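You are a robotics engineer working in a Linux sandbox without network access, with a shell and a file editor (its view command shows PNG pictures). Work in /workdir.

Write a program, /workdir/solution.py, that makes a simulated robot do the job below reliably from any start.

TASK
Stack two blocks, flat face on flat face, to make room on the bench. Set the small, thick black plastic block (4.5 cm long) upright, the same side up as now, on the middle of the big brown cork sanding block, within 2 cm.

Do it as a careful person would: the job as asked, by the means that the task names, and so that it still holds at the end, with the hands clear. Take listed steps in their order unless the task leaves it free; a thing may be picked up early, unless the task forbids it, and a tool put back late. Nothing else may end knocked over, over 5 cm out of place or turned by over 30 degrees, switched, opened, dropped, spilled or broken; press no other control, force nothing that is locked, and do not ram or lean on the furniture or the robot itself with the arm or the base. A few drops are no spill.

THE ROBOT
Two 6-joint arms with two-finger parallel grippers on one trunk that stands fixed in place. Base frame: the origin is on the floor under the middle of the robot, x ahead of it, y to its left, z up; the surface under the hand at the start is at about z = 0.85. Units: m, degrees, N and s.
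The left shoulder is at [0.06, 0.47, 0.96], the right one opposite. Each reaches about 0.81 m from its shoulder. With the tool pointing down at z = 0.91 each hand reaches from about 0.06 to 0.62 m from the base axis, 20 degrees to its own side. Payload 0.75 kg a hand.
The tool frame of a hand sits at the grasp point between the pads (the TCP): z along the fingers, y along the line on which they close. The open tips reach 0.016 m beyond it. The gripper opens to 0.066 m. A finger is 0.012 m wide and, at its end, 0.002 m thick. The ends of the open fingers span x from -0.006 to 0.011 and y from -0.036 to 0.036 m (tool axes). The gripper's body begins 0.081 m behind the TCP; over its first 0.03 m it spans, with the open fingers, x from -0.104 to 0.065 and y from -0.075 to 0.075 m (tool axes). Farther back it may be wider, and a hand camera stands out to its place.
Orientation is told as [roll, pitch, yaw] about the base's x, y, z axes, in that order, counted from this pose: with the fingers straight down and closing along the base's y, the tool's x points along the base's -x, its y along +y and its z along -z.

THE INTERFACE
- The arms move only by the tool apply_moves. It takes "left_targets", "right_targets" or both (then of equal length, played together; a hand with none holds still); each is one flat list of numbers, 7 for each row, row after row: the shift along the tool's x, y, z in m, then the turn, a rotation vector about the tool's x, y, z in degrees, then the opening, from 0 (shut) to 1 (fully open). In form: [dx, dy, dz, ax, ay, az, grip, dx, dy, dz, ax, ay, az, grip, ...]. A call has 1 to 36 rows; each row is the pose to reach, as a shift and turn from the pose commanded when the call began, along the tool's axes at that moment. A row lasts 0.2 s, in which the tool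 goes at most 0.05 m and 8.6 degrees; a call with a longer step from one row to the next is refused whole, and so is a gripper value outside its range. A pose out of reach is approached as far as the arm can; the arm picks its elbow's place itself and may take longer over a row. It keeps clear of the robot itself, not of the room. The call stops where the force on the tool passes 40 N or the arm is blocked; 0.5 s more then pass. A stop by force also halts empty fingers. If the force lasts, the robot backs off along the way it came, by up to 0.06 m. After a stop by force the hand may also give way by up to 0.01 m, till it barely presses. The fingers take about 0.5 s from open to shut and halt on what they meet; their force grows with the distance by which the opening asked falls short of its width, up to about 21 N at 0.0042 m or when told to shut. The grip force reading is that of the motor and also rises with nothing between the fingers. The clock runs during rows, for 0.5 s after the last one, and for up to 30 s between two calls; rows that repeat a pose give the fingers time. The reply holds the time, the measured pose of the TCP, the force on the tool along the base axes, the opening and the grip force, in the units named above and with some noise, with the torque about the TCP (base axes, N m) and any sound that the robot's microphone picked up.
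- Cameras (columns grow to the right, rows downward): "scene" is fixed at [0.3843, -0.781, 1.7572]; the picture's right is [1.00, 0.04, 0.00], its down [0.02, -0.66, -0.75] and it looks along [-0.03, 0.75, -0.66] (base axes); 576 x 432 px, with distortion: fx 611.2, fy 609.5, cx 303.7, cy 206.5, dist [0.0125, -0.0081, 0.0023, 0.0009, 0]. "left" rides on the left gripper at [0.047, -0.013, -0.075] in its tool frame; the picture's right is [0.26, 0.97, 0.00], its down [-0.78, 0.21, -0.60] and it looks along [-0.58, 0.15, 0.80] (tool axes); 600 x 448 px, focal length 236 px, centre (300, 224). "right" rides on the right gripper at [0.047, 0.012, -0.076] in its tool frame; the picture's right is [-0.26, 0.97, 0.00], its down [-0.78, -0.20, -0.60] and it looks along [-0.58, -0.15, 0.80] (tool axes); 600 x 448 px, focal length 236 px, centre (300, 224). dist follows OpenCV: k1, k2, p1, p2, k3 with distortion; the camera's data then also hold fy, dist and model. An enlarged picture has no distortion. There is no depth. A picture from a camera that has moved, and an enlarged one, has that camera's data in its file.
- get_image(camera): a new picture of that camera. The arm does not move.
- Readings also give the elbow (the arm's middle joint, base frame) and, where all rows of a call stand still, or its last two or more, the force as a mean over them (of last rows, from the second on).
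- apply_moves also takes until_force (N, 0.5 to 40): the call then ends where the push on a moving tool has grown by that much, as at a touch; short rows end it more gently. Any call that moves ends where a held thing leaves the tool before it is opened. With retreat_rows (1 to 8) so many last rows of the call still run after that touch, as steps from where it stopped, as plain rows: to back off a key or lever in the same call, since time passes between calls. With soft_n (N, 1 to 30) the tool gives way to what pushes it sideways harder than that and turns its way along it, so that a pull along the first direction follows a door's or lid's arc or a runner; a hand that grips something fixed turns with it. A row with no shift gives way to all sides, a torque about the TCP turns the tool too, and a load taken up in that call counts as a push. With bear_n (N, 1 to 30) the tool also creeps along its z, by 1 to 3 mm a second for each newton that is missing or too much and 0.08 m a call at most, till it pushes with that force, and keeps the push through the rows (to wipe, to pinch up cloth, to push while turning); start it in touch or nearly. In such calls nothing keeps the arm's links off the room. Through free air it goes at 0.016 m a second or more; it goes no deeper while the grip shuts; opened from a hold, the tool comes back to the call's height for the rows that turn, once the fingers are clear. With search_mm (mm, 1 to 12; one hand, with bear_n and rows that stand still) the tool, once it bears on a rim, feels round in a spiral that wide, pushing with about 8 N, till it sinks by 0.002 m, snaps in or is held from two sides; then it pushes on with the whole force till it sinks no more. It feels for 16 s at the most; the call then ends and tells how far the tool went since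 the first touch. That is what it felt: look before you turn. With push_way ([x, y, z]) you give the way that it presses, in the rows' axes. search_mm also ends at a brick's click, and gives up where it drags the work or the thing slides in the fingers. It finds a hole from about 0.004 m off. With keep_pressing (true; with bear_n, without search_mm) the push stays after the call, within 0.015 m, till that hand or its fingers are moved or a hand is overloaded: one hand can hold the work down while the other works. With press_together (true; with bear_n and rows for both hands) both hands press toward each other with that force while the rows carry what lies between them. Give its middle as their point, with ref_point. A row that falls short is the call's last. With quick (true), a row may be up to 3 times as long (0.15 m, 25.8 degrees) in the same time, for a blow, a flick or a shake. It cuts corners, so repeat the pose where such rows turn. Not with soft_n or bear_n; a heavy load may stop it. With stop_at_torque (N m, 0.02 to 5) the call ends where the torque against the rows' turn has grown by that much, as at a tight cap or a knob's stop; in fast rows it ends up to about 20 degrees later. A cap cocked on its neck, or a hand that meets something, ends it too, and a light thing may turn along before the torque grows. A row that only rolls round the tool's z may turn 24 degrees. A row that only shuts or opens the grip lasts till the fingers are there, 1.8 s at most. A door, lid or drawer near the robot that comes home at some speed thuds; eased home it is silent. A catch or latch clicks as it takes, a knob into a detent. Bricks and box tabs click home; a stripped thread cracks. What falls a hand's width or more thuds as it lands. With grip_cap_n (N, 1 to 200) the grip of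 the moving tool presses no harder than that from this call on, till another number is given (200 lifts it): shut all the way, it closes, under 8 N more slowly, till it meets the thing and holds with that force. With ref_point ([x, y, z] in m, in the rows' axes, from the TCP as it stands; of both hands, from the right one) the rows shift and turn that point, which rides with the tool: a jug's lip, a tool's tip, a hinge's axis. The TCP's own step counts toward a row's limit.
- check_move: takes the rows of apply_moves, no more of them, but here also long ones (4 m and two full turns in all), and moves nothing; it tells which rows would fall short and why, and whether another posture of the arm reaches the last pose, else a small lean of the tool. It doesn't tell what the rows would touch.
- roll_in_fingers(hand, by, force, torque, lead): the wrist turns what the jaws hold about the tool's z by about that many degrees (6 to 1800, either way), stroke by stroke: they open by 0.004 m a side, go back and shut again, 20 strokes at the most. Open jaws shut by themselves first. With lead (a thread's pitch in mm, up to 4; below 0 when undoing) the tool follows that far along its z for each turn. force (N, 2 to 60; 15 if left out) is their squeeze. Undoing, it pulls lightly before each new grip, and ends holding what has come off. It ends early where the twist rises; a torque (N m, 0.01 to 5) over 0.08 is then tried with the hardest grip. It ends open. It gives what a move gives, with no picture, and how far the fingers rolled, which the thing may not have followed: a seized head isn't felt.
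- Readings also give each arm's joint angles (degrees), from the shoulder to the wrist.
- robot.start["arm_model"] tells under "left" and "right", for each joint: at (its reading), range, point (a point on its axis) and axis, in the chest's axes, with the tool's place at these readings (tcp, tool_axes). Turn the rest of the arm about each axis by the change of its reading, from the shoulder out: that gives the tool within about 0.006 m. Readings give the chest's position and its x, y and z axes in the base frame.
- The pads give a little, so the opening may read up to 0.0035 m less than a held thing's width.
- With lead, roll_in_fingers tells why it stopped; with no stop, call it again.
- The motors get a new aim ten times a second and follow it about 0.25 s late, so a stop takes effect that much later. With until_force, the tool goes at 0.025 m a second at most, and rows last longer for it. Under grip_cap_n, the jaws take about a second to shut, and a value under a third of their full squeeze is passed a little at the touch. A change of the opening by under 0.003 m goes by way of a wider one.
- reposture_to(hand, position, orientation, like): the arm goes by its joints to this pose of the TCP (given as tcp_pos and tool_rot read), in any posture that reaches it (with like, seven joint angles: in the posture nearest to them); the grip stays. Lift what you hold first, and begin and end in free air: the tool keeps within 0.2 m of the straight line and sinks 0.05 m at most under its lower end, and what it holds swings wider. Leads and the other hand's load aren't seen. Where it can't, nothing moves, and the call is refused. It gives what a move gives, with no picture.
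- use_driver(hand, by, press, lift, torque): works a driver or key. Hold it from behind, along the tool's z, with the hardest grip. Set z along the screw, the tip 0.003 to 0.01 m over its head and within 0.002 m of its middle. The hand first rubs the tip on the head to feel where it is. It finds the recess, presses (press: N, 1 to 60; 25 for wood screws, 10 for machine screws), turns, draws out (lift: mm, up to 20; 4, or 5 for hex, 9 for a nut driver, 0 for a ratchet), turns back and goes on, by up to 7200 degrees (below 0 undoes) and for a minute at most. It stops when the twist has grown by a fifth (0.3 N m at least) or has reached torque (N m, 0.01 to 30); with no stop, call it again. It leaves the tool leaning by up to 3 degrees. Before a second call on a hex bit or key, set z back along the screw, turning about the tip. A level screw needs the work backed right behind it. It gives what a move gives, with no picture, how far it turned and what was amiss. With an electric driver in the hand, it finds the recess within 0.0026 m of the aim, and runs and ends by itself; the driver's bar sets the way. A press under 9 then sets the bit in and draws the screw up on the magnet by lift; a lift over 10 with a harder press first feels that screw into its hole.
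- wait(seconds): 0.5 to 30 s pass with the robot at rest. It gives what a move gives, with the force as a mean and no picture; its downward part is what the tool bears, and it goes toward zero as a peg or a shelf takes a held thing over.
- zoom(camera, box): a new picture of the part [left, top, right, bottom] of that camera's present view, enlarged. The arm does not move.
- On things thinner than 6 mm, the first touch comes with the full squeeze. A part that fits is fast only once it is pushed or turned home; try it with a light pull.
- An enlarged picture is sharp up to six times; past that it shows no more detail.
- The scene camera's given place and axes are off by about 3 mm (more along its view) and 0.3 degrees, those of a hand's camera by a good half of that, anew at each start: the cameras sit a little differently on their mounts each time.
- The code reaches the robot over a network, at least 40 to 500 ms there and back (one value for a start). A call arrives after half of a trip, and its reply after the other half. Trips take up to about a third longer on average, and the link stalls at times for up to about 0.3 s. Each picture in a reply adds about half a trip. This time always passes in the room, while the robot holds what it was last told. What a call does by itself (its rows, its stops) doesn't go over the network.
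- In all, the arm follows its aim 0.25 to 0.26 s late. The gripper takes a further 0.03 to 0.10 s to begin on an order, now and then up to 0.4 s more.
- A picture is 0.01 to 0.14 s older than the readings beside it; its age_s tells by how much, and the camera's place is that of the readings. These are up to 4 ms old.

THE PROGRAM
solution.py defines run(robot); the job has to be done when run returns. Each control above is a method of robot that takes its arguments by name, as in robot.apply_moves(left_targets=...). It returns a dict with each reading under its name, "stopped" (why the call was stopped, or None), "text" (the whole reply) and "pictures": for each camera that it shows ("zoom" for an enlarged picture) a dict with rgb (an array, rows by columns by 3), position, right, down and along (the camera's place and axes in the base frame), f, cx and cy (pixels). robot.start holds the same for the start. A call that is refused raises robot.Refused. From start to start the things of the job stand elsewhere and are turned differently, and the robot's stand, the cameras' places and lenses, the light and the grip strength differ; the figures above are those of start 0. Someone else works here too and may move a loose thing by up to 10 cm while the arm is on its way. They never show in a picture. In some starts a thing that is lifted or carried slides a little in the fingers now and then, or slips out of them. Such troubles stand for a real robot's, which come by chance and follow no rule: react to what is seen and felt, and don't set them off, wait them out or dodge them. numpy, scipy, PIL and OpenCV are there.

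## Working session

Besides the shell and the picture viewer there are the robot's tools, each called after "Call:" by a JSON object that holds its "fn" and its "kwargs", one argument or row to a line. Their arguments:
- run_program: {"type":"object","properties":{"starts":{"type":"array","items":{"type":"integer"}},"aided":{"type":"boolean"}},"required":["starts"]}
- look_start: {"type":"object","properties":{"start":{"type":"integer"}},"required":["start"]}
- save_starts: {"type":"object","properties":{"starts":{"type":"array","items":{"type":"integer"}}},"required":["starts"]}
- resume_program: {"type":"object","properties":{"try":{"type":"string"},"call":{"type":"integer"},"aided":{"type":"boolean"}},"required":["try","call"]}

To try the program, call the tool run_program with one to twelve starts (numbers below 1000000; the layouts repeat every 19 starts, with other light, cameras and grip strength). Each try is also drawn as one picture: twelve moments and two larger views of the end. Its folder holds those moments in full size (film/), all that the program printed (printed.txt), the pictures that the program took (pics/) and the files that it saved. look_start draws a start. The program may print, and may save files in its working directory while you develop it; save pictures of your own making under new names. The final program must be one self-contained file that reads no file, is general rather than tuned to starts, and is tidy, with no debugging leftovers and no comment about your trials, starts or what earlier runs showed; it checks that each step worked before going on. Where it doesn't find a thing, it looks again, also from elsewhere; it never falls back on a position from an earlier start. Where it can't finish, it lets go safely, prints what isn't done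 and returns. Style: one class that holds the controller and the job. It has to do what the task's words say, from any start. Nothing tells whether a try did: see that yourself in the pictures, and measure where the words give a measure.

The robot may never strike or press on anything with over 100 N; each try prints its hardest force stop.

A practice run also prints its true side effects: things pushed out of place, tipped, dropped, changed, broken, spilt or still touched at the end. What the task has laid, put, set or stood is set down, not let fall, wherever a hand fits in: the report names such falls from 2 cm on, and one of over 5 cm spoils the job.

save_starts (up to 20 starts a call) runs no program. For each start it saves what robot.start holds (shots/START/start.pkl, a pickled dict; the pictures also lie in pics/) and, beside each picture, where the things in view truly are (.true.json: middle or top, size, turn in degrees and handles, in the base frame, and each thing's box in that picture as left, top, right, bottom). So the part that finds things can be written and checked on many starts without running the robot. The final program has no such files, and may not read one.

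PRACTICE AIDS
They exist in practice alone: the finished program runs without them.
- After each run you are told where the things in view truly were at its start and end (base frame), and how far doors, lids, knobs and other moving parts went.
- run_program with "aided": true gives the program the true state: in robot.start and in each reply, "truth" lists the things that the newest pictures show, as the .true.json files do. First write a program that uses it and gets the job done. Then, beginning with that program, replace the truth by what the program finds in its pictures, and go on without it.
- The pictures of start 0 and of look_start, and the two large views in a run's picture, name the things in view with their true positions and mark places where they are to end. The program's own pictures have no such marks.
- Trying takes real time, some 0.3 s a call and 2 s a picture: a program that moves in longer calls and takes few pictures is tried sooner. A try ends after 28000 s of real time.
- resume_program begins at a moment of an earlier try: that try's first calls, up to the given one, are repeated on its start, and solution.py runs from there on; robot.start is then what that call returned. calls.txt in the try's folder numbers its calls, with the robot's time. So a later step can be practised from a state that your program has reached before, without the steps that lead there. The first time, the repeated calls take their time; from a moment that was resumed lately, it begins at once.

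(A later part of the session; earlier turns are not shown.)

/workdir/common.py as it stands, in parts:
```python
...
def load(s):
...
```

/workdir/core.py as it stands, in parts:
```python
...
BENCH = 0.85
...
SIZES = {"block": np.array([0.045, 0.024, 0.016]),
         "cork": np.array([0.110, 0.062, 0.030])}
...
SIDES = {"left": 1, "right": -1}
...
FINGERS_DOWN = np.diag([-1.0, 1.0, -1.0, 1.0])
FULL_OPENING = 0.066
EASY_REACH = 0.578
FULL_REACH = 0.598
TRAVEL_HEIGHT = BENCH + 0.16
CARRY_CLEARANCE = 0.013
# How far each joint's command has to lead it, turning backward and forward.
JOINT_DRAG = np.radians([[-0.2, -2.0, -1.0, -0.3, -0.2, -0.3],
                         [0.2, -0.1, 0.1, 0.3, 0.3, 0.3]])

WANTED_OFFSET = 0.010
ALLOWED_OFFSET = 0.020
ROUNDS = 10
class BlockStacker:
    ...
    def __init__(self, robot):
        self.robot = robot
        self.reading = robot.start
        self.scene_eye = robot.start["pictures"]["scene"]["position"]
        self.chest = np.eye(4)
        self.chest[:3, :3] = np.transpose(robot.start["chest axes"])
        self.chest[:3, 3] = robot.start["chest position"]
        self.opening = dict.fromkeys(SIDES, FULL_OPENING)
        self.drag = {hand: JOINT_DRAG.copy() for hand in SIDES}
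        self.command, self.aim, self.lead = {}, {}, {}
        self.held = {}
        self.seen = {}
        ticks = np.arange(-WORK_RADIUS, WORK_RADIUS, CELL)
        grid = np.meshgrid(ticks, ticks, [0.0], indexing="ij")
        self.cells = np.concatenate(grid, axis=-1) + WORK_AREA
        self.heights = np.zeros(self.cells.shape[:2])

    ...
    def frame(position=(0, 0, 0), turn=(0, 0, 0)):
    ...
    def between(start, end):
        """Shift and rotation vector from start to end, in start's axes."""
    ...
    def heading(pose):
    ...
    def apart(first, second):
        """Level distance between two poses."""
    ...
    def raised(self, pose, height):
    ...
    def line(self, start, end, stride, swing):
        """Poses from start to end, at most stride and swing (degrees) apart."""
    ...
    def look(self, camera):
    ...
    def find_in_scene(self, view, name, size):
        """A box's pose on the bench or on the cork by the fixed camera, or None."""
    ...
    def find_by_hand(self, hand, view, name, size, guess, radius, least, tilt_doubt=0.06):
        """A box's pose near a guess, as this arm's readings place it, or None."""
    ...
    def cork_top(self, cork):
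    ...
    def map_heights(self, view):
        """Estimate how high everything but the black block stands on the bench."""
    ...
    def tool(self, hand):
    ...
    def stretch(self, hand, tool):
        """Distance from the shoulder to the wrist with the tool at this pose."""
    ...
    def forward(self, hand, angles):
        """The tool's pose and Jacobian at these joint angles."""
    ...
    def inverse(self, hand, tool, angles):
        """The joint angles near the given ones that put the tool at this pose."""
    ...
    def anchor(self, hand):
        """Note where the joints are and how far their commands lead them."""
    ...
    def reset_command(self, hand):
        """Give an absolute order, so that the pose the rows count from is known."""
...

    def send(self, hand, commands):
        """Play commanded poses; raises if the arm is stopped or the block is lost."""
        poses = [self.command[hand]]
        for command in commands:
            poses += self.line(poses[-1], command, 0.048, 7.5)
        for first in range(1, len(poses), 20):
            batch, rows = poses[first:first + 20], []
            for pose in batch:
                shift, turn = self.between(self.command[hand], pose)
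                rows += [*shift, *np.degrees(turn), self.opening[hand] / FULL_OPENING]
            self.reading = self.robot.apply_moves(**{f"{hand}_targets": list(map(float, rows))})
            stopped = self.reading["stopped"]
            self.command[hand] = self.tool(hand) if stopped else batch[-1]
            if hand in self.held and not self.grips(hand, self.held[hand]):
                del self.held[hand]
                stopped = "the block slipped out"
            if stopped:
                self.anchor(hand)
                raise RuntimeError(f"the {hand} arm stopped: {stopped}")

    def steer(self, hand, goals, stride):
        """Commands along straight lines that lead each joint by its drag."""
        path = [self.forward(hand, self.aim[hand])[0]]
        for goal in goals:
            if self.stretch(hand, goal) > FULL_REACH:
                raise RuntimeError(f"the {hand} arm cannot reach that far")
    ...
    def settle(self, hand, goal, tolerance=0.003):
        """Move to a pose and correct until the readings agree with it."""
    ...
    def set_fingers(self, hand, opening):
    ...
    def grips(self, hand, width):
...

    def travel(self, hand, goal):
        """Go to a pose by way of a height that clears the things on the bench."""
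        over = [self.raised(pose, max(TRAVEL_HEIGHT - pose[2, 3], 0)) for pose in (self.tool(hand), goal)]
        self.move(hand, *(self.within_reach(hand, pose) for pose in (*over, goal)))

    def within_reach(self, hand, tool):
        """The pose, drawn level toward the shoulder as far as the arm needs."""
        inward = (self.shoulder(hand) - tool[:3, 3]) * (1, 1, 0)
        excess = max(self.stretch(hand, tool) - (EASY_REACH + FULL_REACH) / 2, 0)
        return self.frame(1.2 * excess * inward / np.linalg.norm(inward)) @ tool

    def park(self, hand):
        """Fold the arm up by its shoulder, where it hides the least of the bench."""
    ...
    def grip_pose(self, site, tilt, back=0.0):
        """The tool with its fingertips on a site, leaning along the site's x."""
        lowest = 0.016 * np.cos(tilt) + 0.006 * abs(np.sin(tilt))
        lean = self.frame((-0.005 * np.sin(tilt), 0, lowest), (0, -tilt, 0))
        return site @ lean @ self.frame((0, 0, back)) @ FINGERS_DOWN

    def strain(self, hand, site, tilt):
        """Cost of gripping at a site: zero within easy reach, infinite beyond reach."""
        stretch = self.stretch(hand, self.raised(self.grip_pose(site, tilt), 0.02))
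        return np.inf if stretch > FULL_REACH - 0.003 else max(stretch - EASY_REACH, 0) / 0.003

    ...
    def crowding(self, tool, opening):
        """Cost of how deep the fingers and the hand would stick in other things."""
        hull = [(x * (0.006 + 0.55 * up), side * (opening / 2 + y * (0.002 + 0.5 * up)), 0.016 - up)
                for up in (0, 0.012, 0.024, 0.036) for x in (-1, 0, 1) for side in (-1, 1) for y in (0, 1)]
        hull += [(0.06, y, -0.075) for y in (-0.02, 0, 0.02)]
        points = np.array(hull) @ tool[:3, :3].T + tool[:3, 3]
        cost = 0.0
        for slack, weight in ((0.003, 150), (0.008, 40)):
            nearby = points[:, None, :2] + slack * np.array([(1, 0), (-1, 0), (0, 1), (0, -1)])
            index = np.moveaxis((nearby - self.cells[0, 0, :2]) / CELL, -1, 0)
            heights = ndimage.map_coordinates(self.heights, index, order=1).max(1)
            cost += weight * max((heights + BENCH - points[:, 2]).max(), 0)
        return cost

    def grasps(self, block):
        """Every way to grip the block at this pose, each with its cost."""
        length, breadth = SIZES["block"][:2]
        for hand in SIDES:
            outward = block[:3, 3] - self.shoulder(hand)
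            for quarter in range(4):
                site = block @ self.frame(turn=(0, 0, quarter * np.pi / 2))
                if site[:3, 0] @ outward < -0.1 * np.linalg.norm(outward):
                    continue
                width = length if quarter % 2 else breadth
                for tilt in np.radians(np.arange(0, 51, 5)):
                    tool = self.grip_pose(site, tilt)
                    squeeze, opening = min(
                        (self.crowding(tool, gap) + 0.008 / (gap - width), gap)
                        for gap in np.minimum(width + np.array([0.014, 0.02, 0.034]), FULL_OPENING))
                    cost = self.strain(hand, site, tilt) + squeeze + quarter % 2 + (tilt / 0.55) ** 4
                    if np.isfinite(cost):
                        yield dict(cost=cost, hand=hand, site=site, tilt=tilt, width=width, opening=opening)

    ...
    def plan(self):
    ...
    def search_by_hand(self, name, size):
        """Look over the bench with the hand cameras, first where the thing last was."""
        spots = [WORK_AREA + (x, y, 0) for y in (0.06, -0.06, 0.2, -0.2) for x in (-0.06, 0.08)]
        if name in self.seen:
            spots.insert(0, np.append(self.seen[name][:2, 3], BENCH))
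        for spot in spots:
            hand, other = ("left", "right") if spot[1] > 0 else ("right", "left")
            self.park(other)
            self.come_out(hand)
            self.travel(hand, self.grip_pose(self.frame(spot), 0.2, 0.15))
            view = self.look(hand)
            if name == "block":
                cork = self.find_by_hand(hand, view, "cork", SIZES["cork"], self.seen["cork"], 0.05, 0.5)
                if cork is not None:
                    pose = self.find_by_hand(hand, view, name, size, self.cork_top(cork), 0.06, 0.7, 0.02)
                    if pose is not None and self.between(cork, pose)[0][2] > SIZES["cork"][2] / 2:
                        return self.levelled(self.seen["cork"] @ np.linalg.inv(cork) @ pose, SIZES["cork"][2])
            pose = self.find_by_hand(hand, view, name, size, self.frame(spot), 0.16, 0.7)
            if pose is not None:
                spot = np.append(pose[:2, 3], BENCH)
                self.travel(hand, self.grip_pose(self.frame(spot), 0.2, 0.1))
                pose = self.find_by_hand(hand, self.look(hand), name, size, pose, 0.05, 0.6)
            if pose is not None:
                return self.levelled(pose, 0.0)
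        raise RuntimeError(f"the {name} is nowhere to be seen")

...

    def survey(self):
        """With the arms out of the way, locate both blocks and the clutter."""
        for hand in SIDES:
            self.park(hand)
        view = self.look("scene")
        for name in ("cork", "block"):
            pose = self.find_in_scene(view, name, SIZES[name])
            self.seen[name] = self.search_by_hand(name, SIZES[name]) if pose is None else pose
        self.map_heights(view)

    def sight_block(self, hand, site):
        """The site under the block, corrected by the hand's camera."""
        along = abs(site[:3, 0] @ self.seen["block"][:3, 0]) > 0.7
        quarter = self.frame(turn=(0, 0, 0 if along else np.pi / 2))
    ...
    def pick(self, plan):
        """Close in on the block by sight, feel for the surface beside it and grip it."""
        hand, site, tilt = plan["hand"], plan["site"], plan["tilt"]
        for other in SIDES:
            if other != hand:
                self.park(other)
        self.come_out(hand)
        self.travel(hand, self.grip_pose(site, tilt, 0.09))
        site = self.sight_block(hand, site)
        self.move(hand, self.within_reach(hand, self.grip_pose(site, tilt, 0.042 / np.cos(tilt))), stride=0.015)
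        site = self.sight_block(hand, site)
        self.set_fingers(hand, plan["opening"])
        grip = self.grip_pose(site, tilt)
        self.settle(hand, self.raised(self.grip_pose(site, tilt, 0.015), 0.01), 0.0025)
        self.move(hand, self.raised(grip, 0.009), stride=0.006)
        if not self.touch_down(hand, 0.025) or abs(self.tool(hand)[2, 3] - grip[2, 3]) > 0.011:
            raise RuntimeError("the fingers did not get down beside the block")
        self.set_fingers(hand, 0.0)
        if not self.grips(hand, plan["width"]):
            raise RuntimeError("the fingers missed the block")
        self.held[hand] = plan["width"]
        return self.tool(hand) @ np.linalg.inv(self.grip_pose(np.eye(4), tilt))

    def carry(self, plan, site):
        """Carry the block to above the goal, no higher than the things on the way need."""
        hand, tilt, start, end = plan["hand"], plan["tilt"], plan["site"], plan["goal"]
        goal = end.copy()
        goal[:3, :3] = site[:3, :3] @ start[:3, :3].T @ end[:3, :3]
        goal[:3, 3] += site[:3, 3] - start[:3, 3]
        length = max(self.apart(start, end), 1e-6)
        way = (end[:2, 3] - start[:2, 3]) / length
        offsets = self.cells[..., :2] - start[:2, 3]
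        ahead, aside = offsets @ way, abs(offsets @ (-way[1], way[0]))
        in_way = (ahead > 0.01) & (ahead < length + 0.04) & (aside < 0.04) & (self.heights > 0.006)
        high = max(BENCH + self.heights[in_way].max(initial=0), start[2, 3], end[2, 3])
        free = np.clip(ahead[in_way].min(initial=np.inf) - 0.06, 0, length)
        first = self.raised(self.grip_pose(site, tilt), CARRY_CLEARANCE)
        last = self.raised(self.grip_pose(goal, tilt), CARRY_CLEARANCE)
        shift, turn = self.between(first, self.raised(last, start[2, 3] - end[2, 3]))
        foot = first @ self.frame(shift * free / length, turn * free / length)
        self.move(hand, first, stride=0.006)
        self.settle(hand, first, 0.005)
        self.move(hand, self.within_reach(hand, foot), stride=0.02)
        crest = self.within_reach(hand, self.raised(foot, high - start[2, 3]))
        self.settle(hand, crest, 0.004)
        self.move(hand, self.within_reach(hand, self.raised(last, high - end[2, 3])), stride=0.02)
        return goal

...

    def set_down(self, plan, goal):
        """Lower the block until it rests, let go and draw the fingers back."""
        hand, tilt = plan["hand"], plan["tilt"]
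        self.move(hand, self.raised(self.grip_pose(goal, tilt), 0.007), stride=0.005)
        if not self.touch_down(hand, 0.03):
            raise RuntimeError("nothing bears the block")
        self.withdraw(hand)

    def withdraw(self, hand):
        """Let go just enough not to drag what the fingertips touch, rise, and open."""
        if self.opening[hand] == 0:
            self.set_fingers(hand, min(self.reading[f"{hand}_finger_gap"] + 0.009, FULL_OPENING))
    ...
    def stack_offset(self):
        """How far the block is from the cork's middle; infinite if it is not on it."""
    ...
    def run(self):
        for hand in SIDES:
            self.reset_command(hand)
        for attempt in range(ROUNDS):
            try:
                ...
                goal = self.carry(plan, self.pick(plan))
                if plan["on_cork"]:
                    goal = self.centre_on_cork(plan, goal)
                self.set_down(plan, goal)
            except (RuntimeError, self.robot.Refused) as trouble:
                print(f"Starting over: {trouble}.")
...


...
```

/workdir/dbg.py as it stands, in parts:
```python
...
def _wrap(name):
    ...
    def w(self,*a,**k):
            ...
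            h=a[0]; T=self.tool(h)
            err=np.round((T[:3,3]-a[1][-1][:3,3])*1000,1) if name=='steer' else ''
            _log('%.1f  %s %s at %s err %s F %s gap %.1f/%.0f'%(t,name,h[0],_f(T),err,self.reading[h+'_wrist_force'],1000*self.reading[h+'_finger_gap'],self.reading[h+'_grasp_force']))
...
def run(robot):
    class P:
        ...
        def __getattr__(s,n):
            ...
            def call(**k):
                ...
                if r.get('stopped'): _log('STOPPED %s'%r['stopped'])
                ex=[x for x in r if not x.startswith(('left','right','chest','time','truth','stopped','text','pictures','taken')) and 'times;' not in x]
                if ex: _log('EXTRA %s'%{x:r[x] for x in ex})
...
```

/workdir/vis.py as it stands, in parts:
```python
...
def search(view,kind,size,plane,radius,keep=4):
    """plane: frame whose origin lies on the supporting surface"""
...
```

View /workdir/view/a.png

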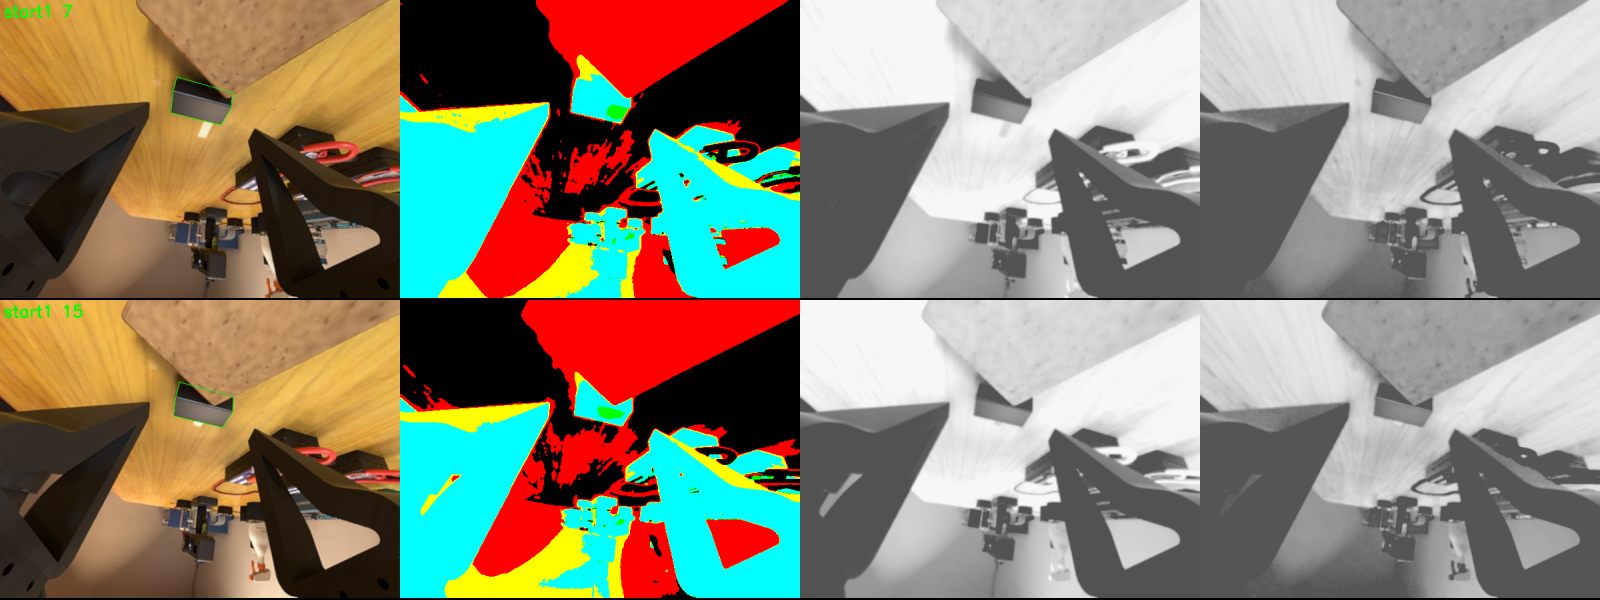

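```bash
cd /workdir && grep -v EXTRA runs/005_start4/trace.txt | sed -n '/^80.0 carry/,/set_down/p' | grep -v "steer" | cut -c1-120; for s in 0 2 3 6 7 8; do echo == $s; grep -B1 -A7 "carry  ->" runs/005_start$s/trace.txt | grep -e "pic" -e "fit cork" | tr '\n' ';' | sed -E 's/[0-9.]+ +fit cork//g'; echo; done
```

```text
80.0 carry  -> [589.7 181.0 879.8|2.2 -2.6 1.4]
   pic 10 left
    TRUTH droop block ([0.587, 0.177, 0.904], -89.0, 1)
80.0   fit cork ([597.2 184.5 846.9|1.1 -2.7 23.9] 0.388 0.520)
80.0   fit cork ([597.2 184.3 846.9|1.1 -2.9 23.6] 0.355 0.491)
80.0   fit cork ([558.6 167.4 845.9|-1.6 1.7 -155.2] 0.439 0.548)
80.0   fit cork ([632.6 199.0 848.5|1.1 -3.3 22.1] 0.189 0.329)
80.0   fit cork ([536.3 155.3 844.5|-1.6 -2.6 25.8] 0.252 0.633)
80.0 find_by_hand left cork -> [558.6 167.4 845.9|-1.6 1.7 -155.2]
    TRUTH droop block ([0.554, 0.161, 0.899], -89.0, 1)
   pic 11 left
81.8   fit cork ([579.4 176.5 846.5|1.3 -3.2 24.7] 0.439 0.255)
81.8   fit cork ([587.2 180.2 843.6|1.3 -1.4 24.1] 0.666 0.316)
81.8   fit cork ([507.8 132.2 845.4|0.4 -3.5 38.4] 0.216 0.597)
81.8   fit cork ([524.7 140.3 844.0|-0.3 -3.4 42.5] 0.125 0.646)
81.8   fit cork ([517.9 93.3 841.1|0.3 -3.4 36.0] 0.000 0.595)
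81.8 find_by_hand left cork -> [587.2 180.2 843.6|1.3 -1.4 24.1]
    TRUTH droop block ([0.586, 0.174, 0.892], -88.0, 0)
   pic 12 left
    TRUTH droop block ([0.586, 0.174, 0.893], -88.0, 0)
83.7   fit cork ([593.2 182.4 846.1|0.9 -2.2 23.7] 0.405 0.418)
83.7   fit cork ([587.1 179.8 846.0|1.0 -2.0 23.7] 0.444 0.466)
83.7   fit cork ([541.3 155.5 840.4|-1.7 3.0 -153.8] 0.161 0.676)
83.7   fit cork ([544.2 110.5 838.9|-2.3 -2.5 84.0] 0.021 0.690)
83.7   fit cork ([592.4 208.3 844.9|-0.4 -3.4 48.0] 0.030 0.414)
83.7 find_by_hand left cork -> [587.1 179.8 846.0|1.0 -2.0 23.7]
83.7 centre_on_cork  -> [586.4 178.9 875.9|2.2 -2.6 1.4]
    TRUTH droop block ([0.584, 0.175, 0.888], -88.0, 1)
    TRUTH droop block ([0.585, 0.175, 0.888], -88.0, 1)
    TRUTH droop block ([0.586, 0.174, 0.888], -88.0, 0)
88.1 touch_down left -> True
90.3  set_fingers l at [585.3 178.5 898.8|2.5 -23.1 0.7] err  F [-4.5, 2.7, -2.1] gap 32.0/0
92.4 set_down  -> None
== 0
   pic 10 left; ([397.9 172.0 848.1|1.2 0.3 129.6] 0.688 0.246); ([397.9 172.1 848.2|1.2 0.3 129.6] 0.688 0.246); ([361.5 172.8 852.0|0.1 -0.8 -141.5] 0.227 0.548); ([443.9 139.7 837.8|0.6 -0.5 175.3] 0.216 0.394); ([370.8 125.4 849.1|0.1 -0.8 -147.4] 0.142 0.607);
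== 2
   pic 12 left; ([429.6 121.4 851.3|-2.4 2.3 165.3] 0.513 0.466); ([429.6 121.4 851.2|-2.4 2.3 165.3] 0.513 0.466); ([392.2 132.2 849.5|2.9 -1.9 -16.3] 0.322 0.509); ([403.1 127.1 852.0|-0.2 3.2 165.3] 0.415 0.500); ([471.2 110.9 852.6|-2.4 3.0 166.2] 0.252 0.311);
== 3
   pic 11 left; ([446.1 118.9 849.9|-1.6 1.6 36.8] 0.634 0.322); ([446.2 118.9 849.9|-1.6 1.6 36.9] 0.634 0.322); ([414.2 94.3 850.7|-2.1 0.9 37.9] 0.354 0.522); ([475.1 140.8 850.2|-2.1 0.4 36.7] 0.267 0.302); ([441.4 165.4 848.2|1.4 1.6 126.5] 0.181 0.465);
== 6
   pic 5 left; ([424.6 124.3 845.7|5.2 4.8 170.3] 0.653 0.325); ([424.6 124.3 845.7|5.2 4.8 170.3] 0.653 0.325); ([399.2 106.0 851.3|5.5 -5.0 -99.4] 0.427 0.308); ([446.4 110.7 856.3|-0.4 -7.6 -51.9] 0.075 0.278); ([406.2 161.8 842.6|2.7 -7.1 -98.2] 0.149 0.620);
== 7
   pic 5 right; ([351.2 93.2 847.4|0.3 1.7 173.4] 0.572 0.384); ([351.2 93.2 847.4|0.2 1.7 173.4] 0.572 0.384); ([371.2 114.2 851.2|3.9 -0.8 -96.0] 0.295 0.192); ([321.8 96.3 847.2|0.9 3.2 172.6] 0.303 0.533); ([359.2 60.3 856.8|3.8 -1.2 -95.7] 0.114 0.382);
== 8
   pic 10 left; ([533.6 137.9 847.7|1.1 -1.3 10.0] 0.563 0.337); ([533.7 137.9 847.8|1.1 -1.2 10.1] 0.563 0.337); ([495.4 130.5 847.3|1.2 -1.6 11.4] 0.359 0.582); ([554.4 110.7 843.2|-1.6 -1.9 78.9] 0.169 0.304); ([584.8 147.3 841.2|1.0 -2.3 9.7] 0.246 0.359);
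```

```bash
cd /workdir && python show.py -l 4 400 005_start4:10,11,12 005_start2:12
```

```text
(no output)
```

View /workdir/view/a.png

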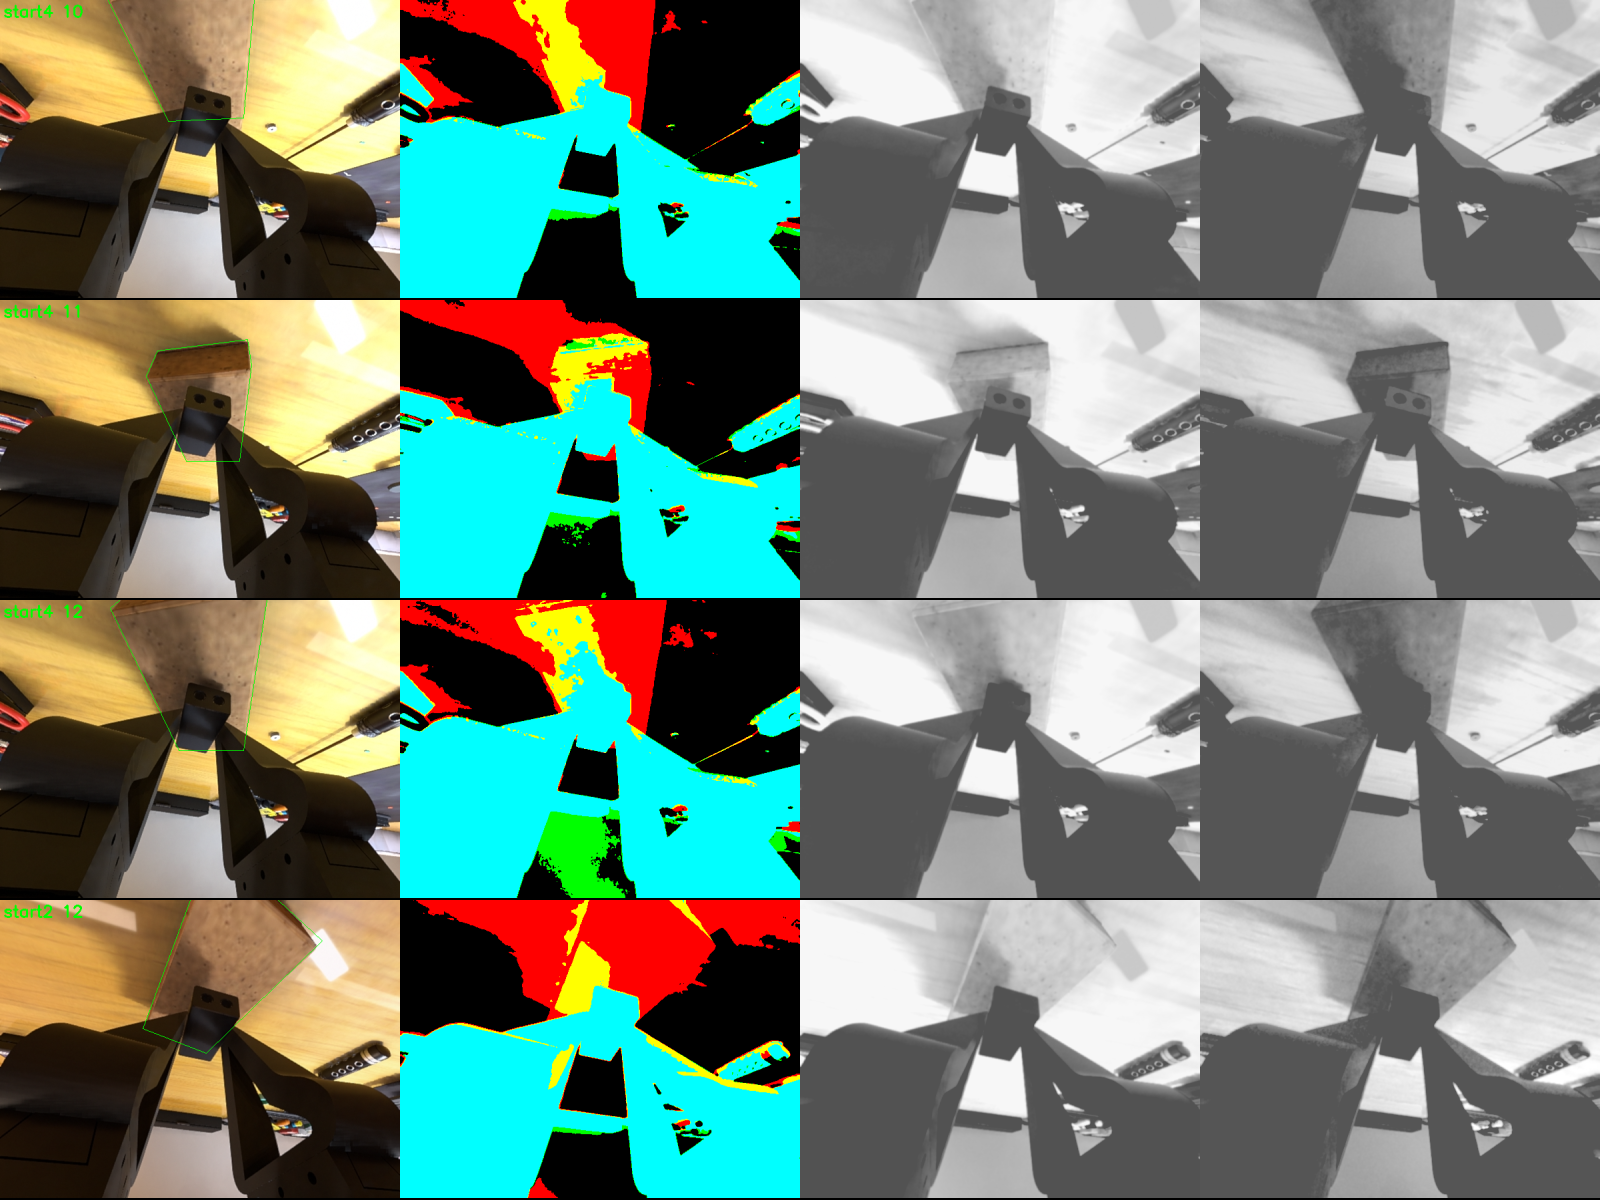

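```bash
cd /workdir && cp core.py core_v1.py && cat > edit1.py <<'E'
import re
s=open('core.py').read()
def method(name,new):
    global s
    m=re.search(r'(    @staticmethod\n)?    def %s\(.*?(?=\n\n(    (def |@|# ---)|\ndef ))'%name,s,re.S)
    assert m,name
    s=s[:m.start()]+new.strip('\n')+s[m.end():]
def rep(a,b):
    global s
    assert s.count(a)==1,(a,s.count(a))
    s=s.replace(a,b)
E
cat > e2.py <<'E'
exec(open('edit1.py').read())
method('send','''
    def send(self, hand, commands):
        """Play commanded poses. False if the arm is stopped; raises if the block is lost."""
        poses = [self.command[hand]]
        for command in commands:
            poses += self.line(poses[-1], command, 0.048, 7.5)
        for first in range(1, len(poses), 20):
            batch, rows = poses[first:first + 20], []
            for pose in batch:
                shift, turn = self.between(self.command[hand], pose)
                rows += [*shift, *np.degrees(turn), self.opening[hand] / FULL_OPENING]
            self.reading = self.robot.apply_moves(**{f"{hand}_targets": list(map(float, rows))})
            self.command[hand] = batch[-1]
            if self.reading["stopped"]:
                self.command[hand] = self.tool(hand)
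                self.anchor(hand)
            if hand in self.held:
                self.last_place["block"] = self.tool(hand)
                if not self.grips(hand, self.held[hand]):
                    del self.held[hand]
                    raise RuntimeError("the block slipped out")
            if self.reading["stopped"]:
                return False
        return True
''')
method('steer','''
    def steer(self, hand, goal, stride, pace=1.0):
        """Go along a straight line with commands that lead each joint by its drag.

        The joints turn slower at long reach, where their friction reads as a
        large force on the tool.
        """
        if self.stretch(hand, goal) > FULL_REACH:
            raise RuntimeError(f"the {hand} arm cannot reach that far")
        commands = []
        for pose in self.line(self.forward(hand, self.aim[hand])[0], goal, stride * pace, 6):
            turn = self.inverse(hand, pose, self.aim[hand]) - self.aim[hand]
            most = pace * np.interp(self.stretch(hand, pose), [0.45, EASY_REACH], np.radians([12, 3]))
            count = int(abs(turn[:3]).max() / most) + 1
            drag = np.choose(turn > 0, self.drag[hand])
            for _ in range(count):
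                self.aim[hand] += turn / count
                self.lead[hand] += (drag - self.lead[hand]) * np.minimum(abs(turn) / count / 0.003, 1)
                commands.append(self.forward(hand, self.aim[hand] + self.lead[hand])[0])
            self.last_turn[hand] = turn
        return self.send(hand, commands + commands[-1:])
''')
method('move','''
    def move(self, hand, goal, stride=0.03):
        """Move through free air, and learn the joints' drag from where it ends."""
        if not (self.steer(hand, goal, stride) or self.steer(hand, goal, stride, pace=0.3)):
            raise RuntimeError(f"the {hand} arm is held up")
        self.anchor(hand)
        if goal[2, 3] < TRAVEL_HEIGHT - 0.01:
            for joint in np.flatnonzero(abs(self.last_turn[hand]) > 0.003):
                index = int(self.last_turn[hand][joint] > 0), joint
                felt = np.clip(self.lead[hand][joint] - JOINT_DRAG[index], -0.02, 0.02)
                self.drag[hand][index] += 0.7 * (JOINT_DRAG[index] + felt - self.drag[hand][index])
''')
method('touch_down','''
    def touch_down(self, hand, expected):
        """Lower the hand until it stops following, then take the push off.

        A halt well above the expected height has to last longer to count.
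        Returns how far above that height the hand ended.
        """
        start = self.tool(hand)
        heights = [start[2, 3]]
        for level in np.arange(start[2, 3] - 0.002, expected - 0.025, -0.002):
            if not self.steer(hand, self.raised(start, level - start[2, 3]), 0.01):
                break
            heights.append(self.tool(hand)[2, 3])
            patience = 3 if heights[-1] < expected + 0.008 else 5
            if len(heights) > patience and heights[-1 - patience] - heights[-1] < 0.0005 * patience:
                break
        lead = (self.lead[hand] + self.drag[hand].mean(0)) / 2
        self.anchor(hand)
        self.send(hand, [self.forward(hand, self.aim[hand] + lead)[0]])
        self.anchor(hand)
        return heights[-1] - expected
''')
method('travel','''
    def travel(self, hand, goal):
        """Go to a pose by way of a height that clears the things on the bench."""
        over = [self.raised(pose, max(TRAVEL_HEIGHT - pose[2, 3], 0)) for pose in (self.tool(hand), goal)]
        before = self.tool(hand)
        for pose in (*over, goal):
            if not np.allclose(pose, before):
                self.move(hand, self.within_reach(hand, pose))
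            before = pose
''')
rep("        self.command, self.aim, self.lead = {}, {}, {}\n        self.held = {}\n        self.seen = {}\n",
    "        self.command, self.aim, self.lead, self.last_turn = {}, {}, {}, {}\n        self.held = {}\n        self.seen, self.last_place = {}, {}\n        self.failed_grasps = []\n        self.times_stacked = 0\n")
rep("ALLOWED_OFFSET = 0.020","ALLOWED_OFFSET = 0.017")
rep('''        if name in self.seen:
            spots.insert(0, np.append(self.seen[name][:2, 3], BENCH))''','''        if name in self.last_place:
            spots.insert(0, np.append(self.last_place[name][:2, 3], BENCH))''')
rep('''                width = length if quarter % 2 else breadth
''','''                width = length if quarter % 2 else breadth
                failures = sum(failed["hand"] == hand and failed["site"][:3, 0] @ site[:3, 0] > 0.7
                               for failed in self.failures_at(block))
''')
rep('''                    cost = self.strain(hand, site, tilt) + squeeze + quarter % 2 + (tilt / 0.55) ** 4
''','''                    cost = (self.strain(hand, site, tilt) + squeeze + (tilt / 0.55) ** 4
                            + quarter % 2 + 0.7 * failures)
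''')
rep('''    def grasps(self, block):''','''    def failures_at(self, pose):
        return [grasp for grasp in self.failed_grasps if self.apart(grasp["site"], pose) < 0.012]

    def grasps(self, block):''')
method('survey','''
    def survey(self):
        """With the arms out of the way, locate both blocks and the clutter."""
        for hand in SIDES:
            self.park(hand)
        view = self.look("scene")
        for name in ("cork", "block"):
            pose = self.find_in_scene(view, name, SIZES[name])
            if pose is None or (name == "block" and len(self.failures_at(pose)) > 1):
                pose = self.search_by_hand(name, SIZES[name])
            self.seen[name] = self.last_place[name] = pose
        self.map_heights(view)
''')
rep('''        if not self.touch_down(hand, 0.025) or abs(self.tool(hand)[2, 3] - grip[2, 3]) > 0.011:''',
    '''        if abs(self.touch_down(hand, grip[2, 3])) > 0.011:''')
rep('''        last = self.raised(self.grip_pose(goal, tilt), CARRY_CLEARANCE)
''','''        last = self.carry_pose(goal, tilt, VIEWING_SETBACK if plan["on_cork"] else 0.0)
''')
rep('''        first = self.raised(self.grip_pose(site, tilt), CARRY_CLEARANCE)
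''','''        first = self.carry_pose(site, tilt)
''')
rep('''    def strain(self, hand, site, tilt):''','''    def carry_pose(self, site, tilt, setback=0.0):
        """The tool holding the block just clear of a site, or of a place short of it."""
        return self.raised(self.grip_pose(site @ self.frame((-setback, 0, 0)), tilt), CARRY_CLEARANCE)

    def strain(self, hand, site, tilt):''')
rep("CARRY_CLEARANCE = 0.013\n","CARRY_CLEARANCE = 0.013\n# From this far short of the cork's middle, a hand's camera sees its near end.\nVIEWING_SETBACK = 0.02\n")
method('centre_on_cork','''
    def sight_cork(self, plan, goal):
        """The goal, shifted to the middle of the cork's top by the hand's camera."""
        hand, turn = plan["hand"], self.heading(self.seen["cork"]) - self.heading(plan["goal"])
        guess = goal @ self.frame((0, 0, -SIZES["cork"][2]), (0, 0, turn))
        cork = self.find_by_hand(hand, self.look(hand), "cork", SIZES["cork"], guess, 0.13, 0.3, 0.015)
        if cork is None:
            return None
        return self.frame(np.append(self.cork_top(cork)[:2, 3] - goal[:2, 3], 0)) @ goal

    def centre_on_cork(self, plan, goal):
        """Bring the held block over the middle of the cork."""
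        hand, tilt = plan["hand"], plan["tilt"]
        for _ in range(4):
            found = self.sight_cork(plan, goal)
            if found is None:
                break
            if self.apart(found, goal) < 0.02:
                self.settle(hand, self.carry_pose(found, tilt), 0.004)
                return found
            goal = found
            self.move(hand, self.carry_pose(goal, tilt, VIEWING_SETBACK), stride=0.012)
        raise RuntimeError("the cork is no longer where it was")
''')
method('set_down','''
    def set_down(self, plan, goal):
        """Lower the block until it rests, let go and draw the fingers back."""
        hand, rest = plan["hand"], self.grip_pose(goal, plan["tilt"])
        self.move(hand, self.raised(rest, 0.007), stride=0.005)
        if abs(self.touch_down(hand, rest[2, 3])) > 0.015:
            raise RuntimeError("the block did not come to rest where it should")
        if plan["on_cork"]:
            self.sight_cork(plan, goal)
        self.withdraw(hand)
''')
method('recover','''
    def clear_hands(self):
        """Put down whatever is held, open the hands and lift them clear."""
        for hand in SIDES:
            if hand not in self.command:
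                self.reset_command(hand)
            if hand in self.held:
                self.touch_down(hand, BENCH + FINGER_TIP)
            if self.tool(hand)[2, 3] < TRAVEL_HEIGHT - 0.03:
                self.withdraw(hand)
                self.travel(hand, self.raised(self.tool(hand), TRAVEL_HEIGHT - self.tool(hand)[2, 3]))
                self.reset_command(hand)
''')
rep("FULL_OPENING = 0.066\n","FULL_OPENING = 0.066\nFINGER_TIP = 0.016\n")
rep("lowest = 0.016 * np.cos","lowest = FINGER_TIP * np.cos")
rep("0.5 * up)), 0.016 - up)","0.5 * up)), FINGER_TIP - up)")
rep('''        if plan["on_cork"]:
            self.sight_cork(plan, goal)
        self.withdraw(hand)
''','''        if plan["on_cork"]:
            self.sight_cork(plan, goal)
        self.let_go(hand)
''')
rep('"""Lower the block until it rests, let go and draw the fingers back."""','"""Lower the block until it rests and let go."""')
method('withdraw','''
    def let_go(self, hand):
        """Open just enough not to drag what the fingertips touch."""
        self.set_fingers(hand, min(self.reading[f"{hand}_finger_gap"] + 0.009, FULL_OPENING))

    def withdraw(self, hand):
        """Draw the fingers back and up, and open them once they are clear."""
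        if self.opening[hand] == 0:
            self.let_go(hand)
        back = self.raised(self.tool(hand) @ self.frame((0, 0, -0.03)), 0.03)
        self.move(hand, self.within_reach(hand, back), stride=0.01)
        self.opening[hand] = FULL_OPENING
        self.travel(hand, self.raised(back, max(TRAVEL_HEIGHT - back[2, 3], 0)))
''')
rep('''                self.withdraw(hand)
                self.travel(hand, self.raised(self.tool(hand), TRAVEL_HEIGHT - self.tool(hand)[2, 3]))
''','''                self.withdraw(hand)
''')
method('run','''
    def transfer(self, plan):
        """Take the block to the plan's goal."""
        self.failed_grasps.append(plan)
        site = self.pick(plan)
        self.failed_grasps.pop()
        goal = self.carry(plan, site)
        if plan["on_cork"]:
            goal = self.centre_on_cork(plan, goal)
        self.set_down(plan, goal)
        self.times_stacked += plan["on_cork"]

    def run(self):
        """Look and act in turns until the stack is seen to be right."""
        for rounds_left in range(ROUNDS, -1, -1):
            try:
                self.clear_hands()
                self.survey()
                exacting = rounds_left and self.times_stacked < 2
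                if self.stack_offset() < (WANTED_OFFSET if exacting else ALLOWED_OFFSET):
                    for hand in SIDES:
                        self.park(hand)
                    print(f"Done: the block lies {1000 * self.stack_offset():.0f} mm from the cork's middle.")
                    return
                if rounds_left:
                    self.transfer(self.plan())
            except (RuntimeError, self.robot.Refused) as trouble:
                print(f"Setback: {trouble}.")
        print("Not done: the black block was not seen on the middle of the cork block.")
''')
open('core.py','w').write(s)
E
python e2.py && sed -i "s/a\[1\]\[-1\]\[:3,3\]/a[1][:3,3]/; s/ recover / clear_hands /; s/and 'times;' not in x\]/and 'times;' not in x and x!='stops so far']/" dbg.py && cat core.py dbg.py > solution.py && python -c "import solution" && diff <(grep -o "def [a-z_]*" core_v1.py) <(grep -o "def [a-z_]*" core.py)
```

```text
43a44
> def carry_pose
46a48
> def failures_at
57a60
> def sight_cork
59a63
> def let_go
61c65
< def recover
---
> def clear_hands
62a67
> def transfer
```

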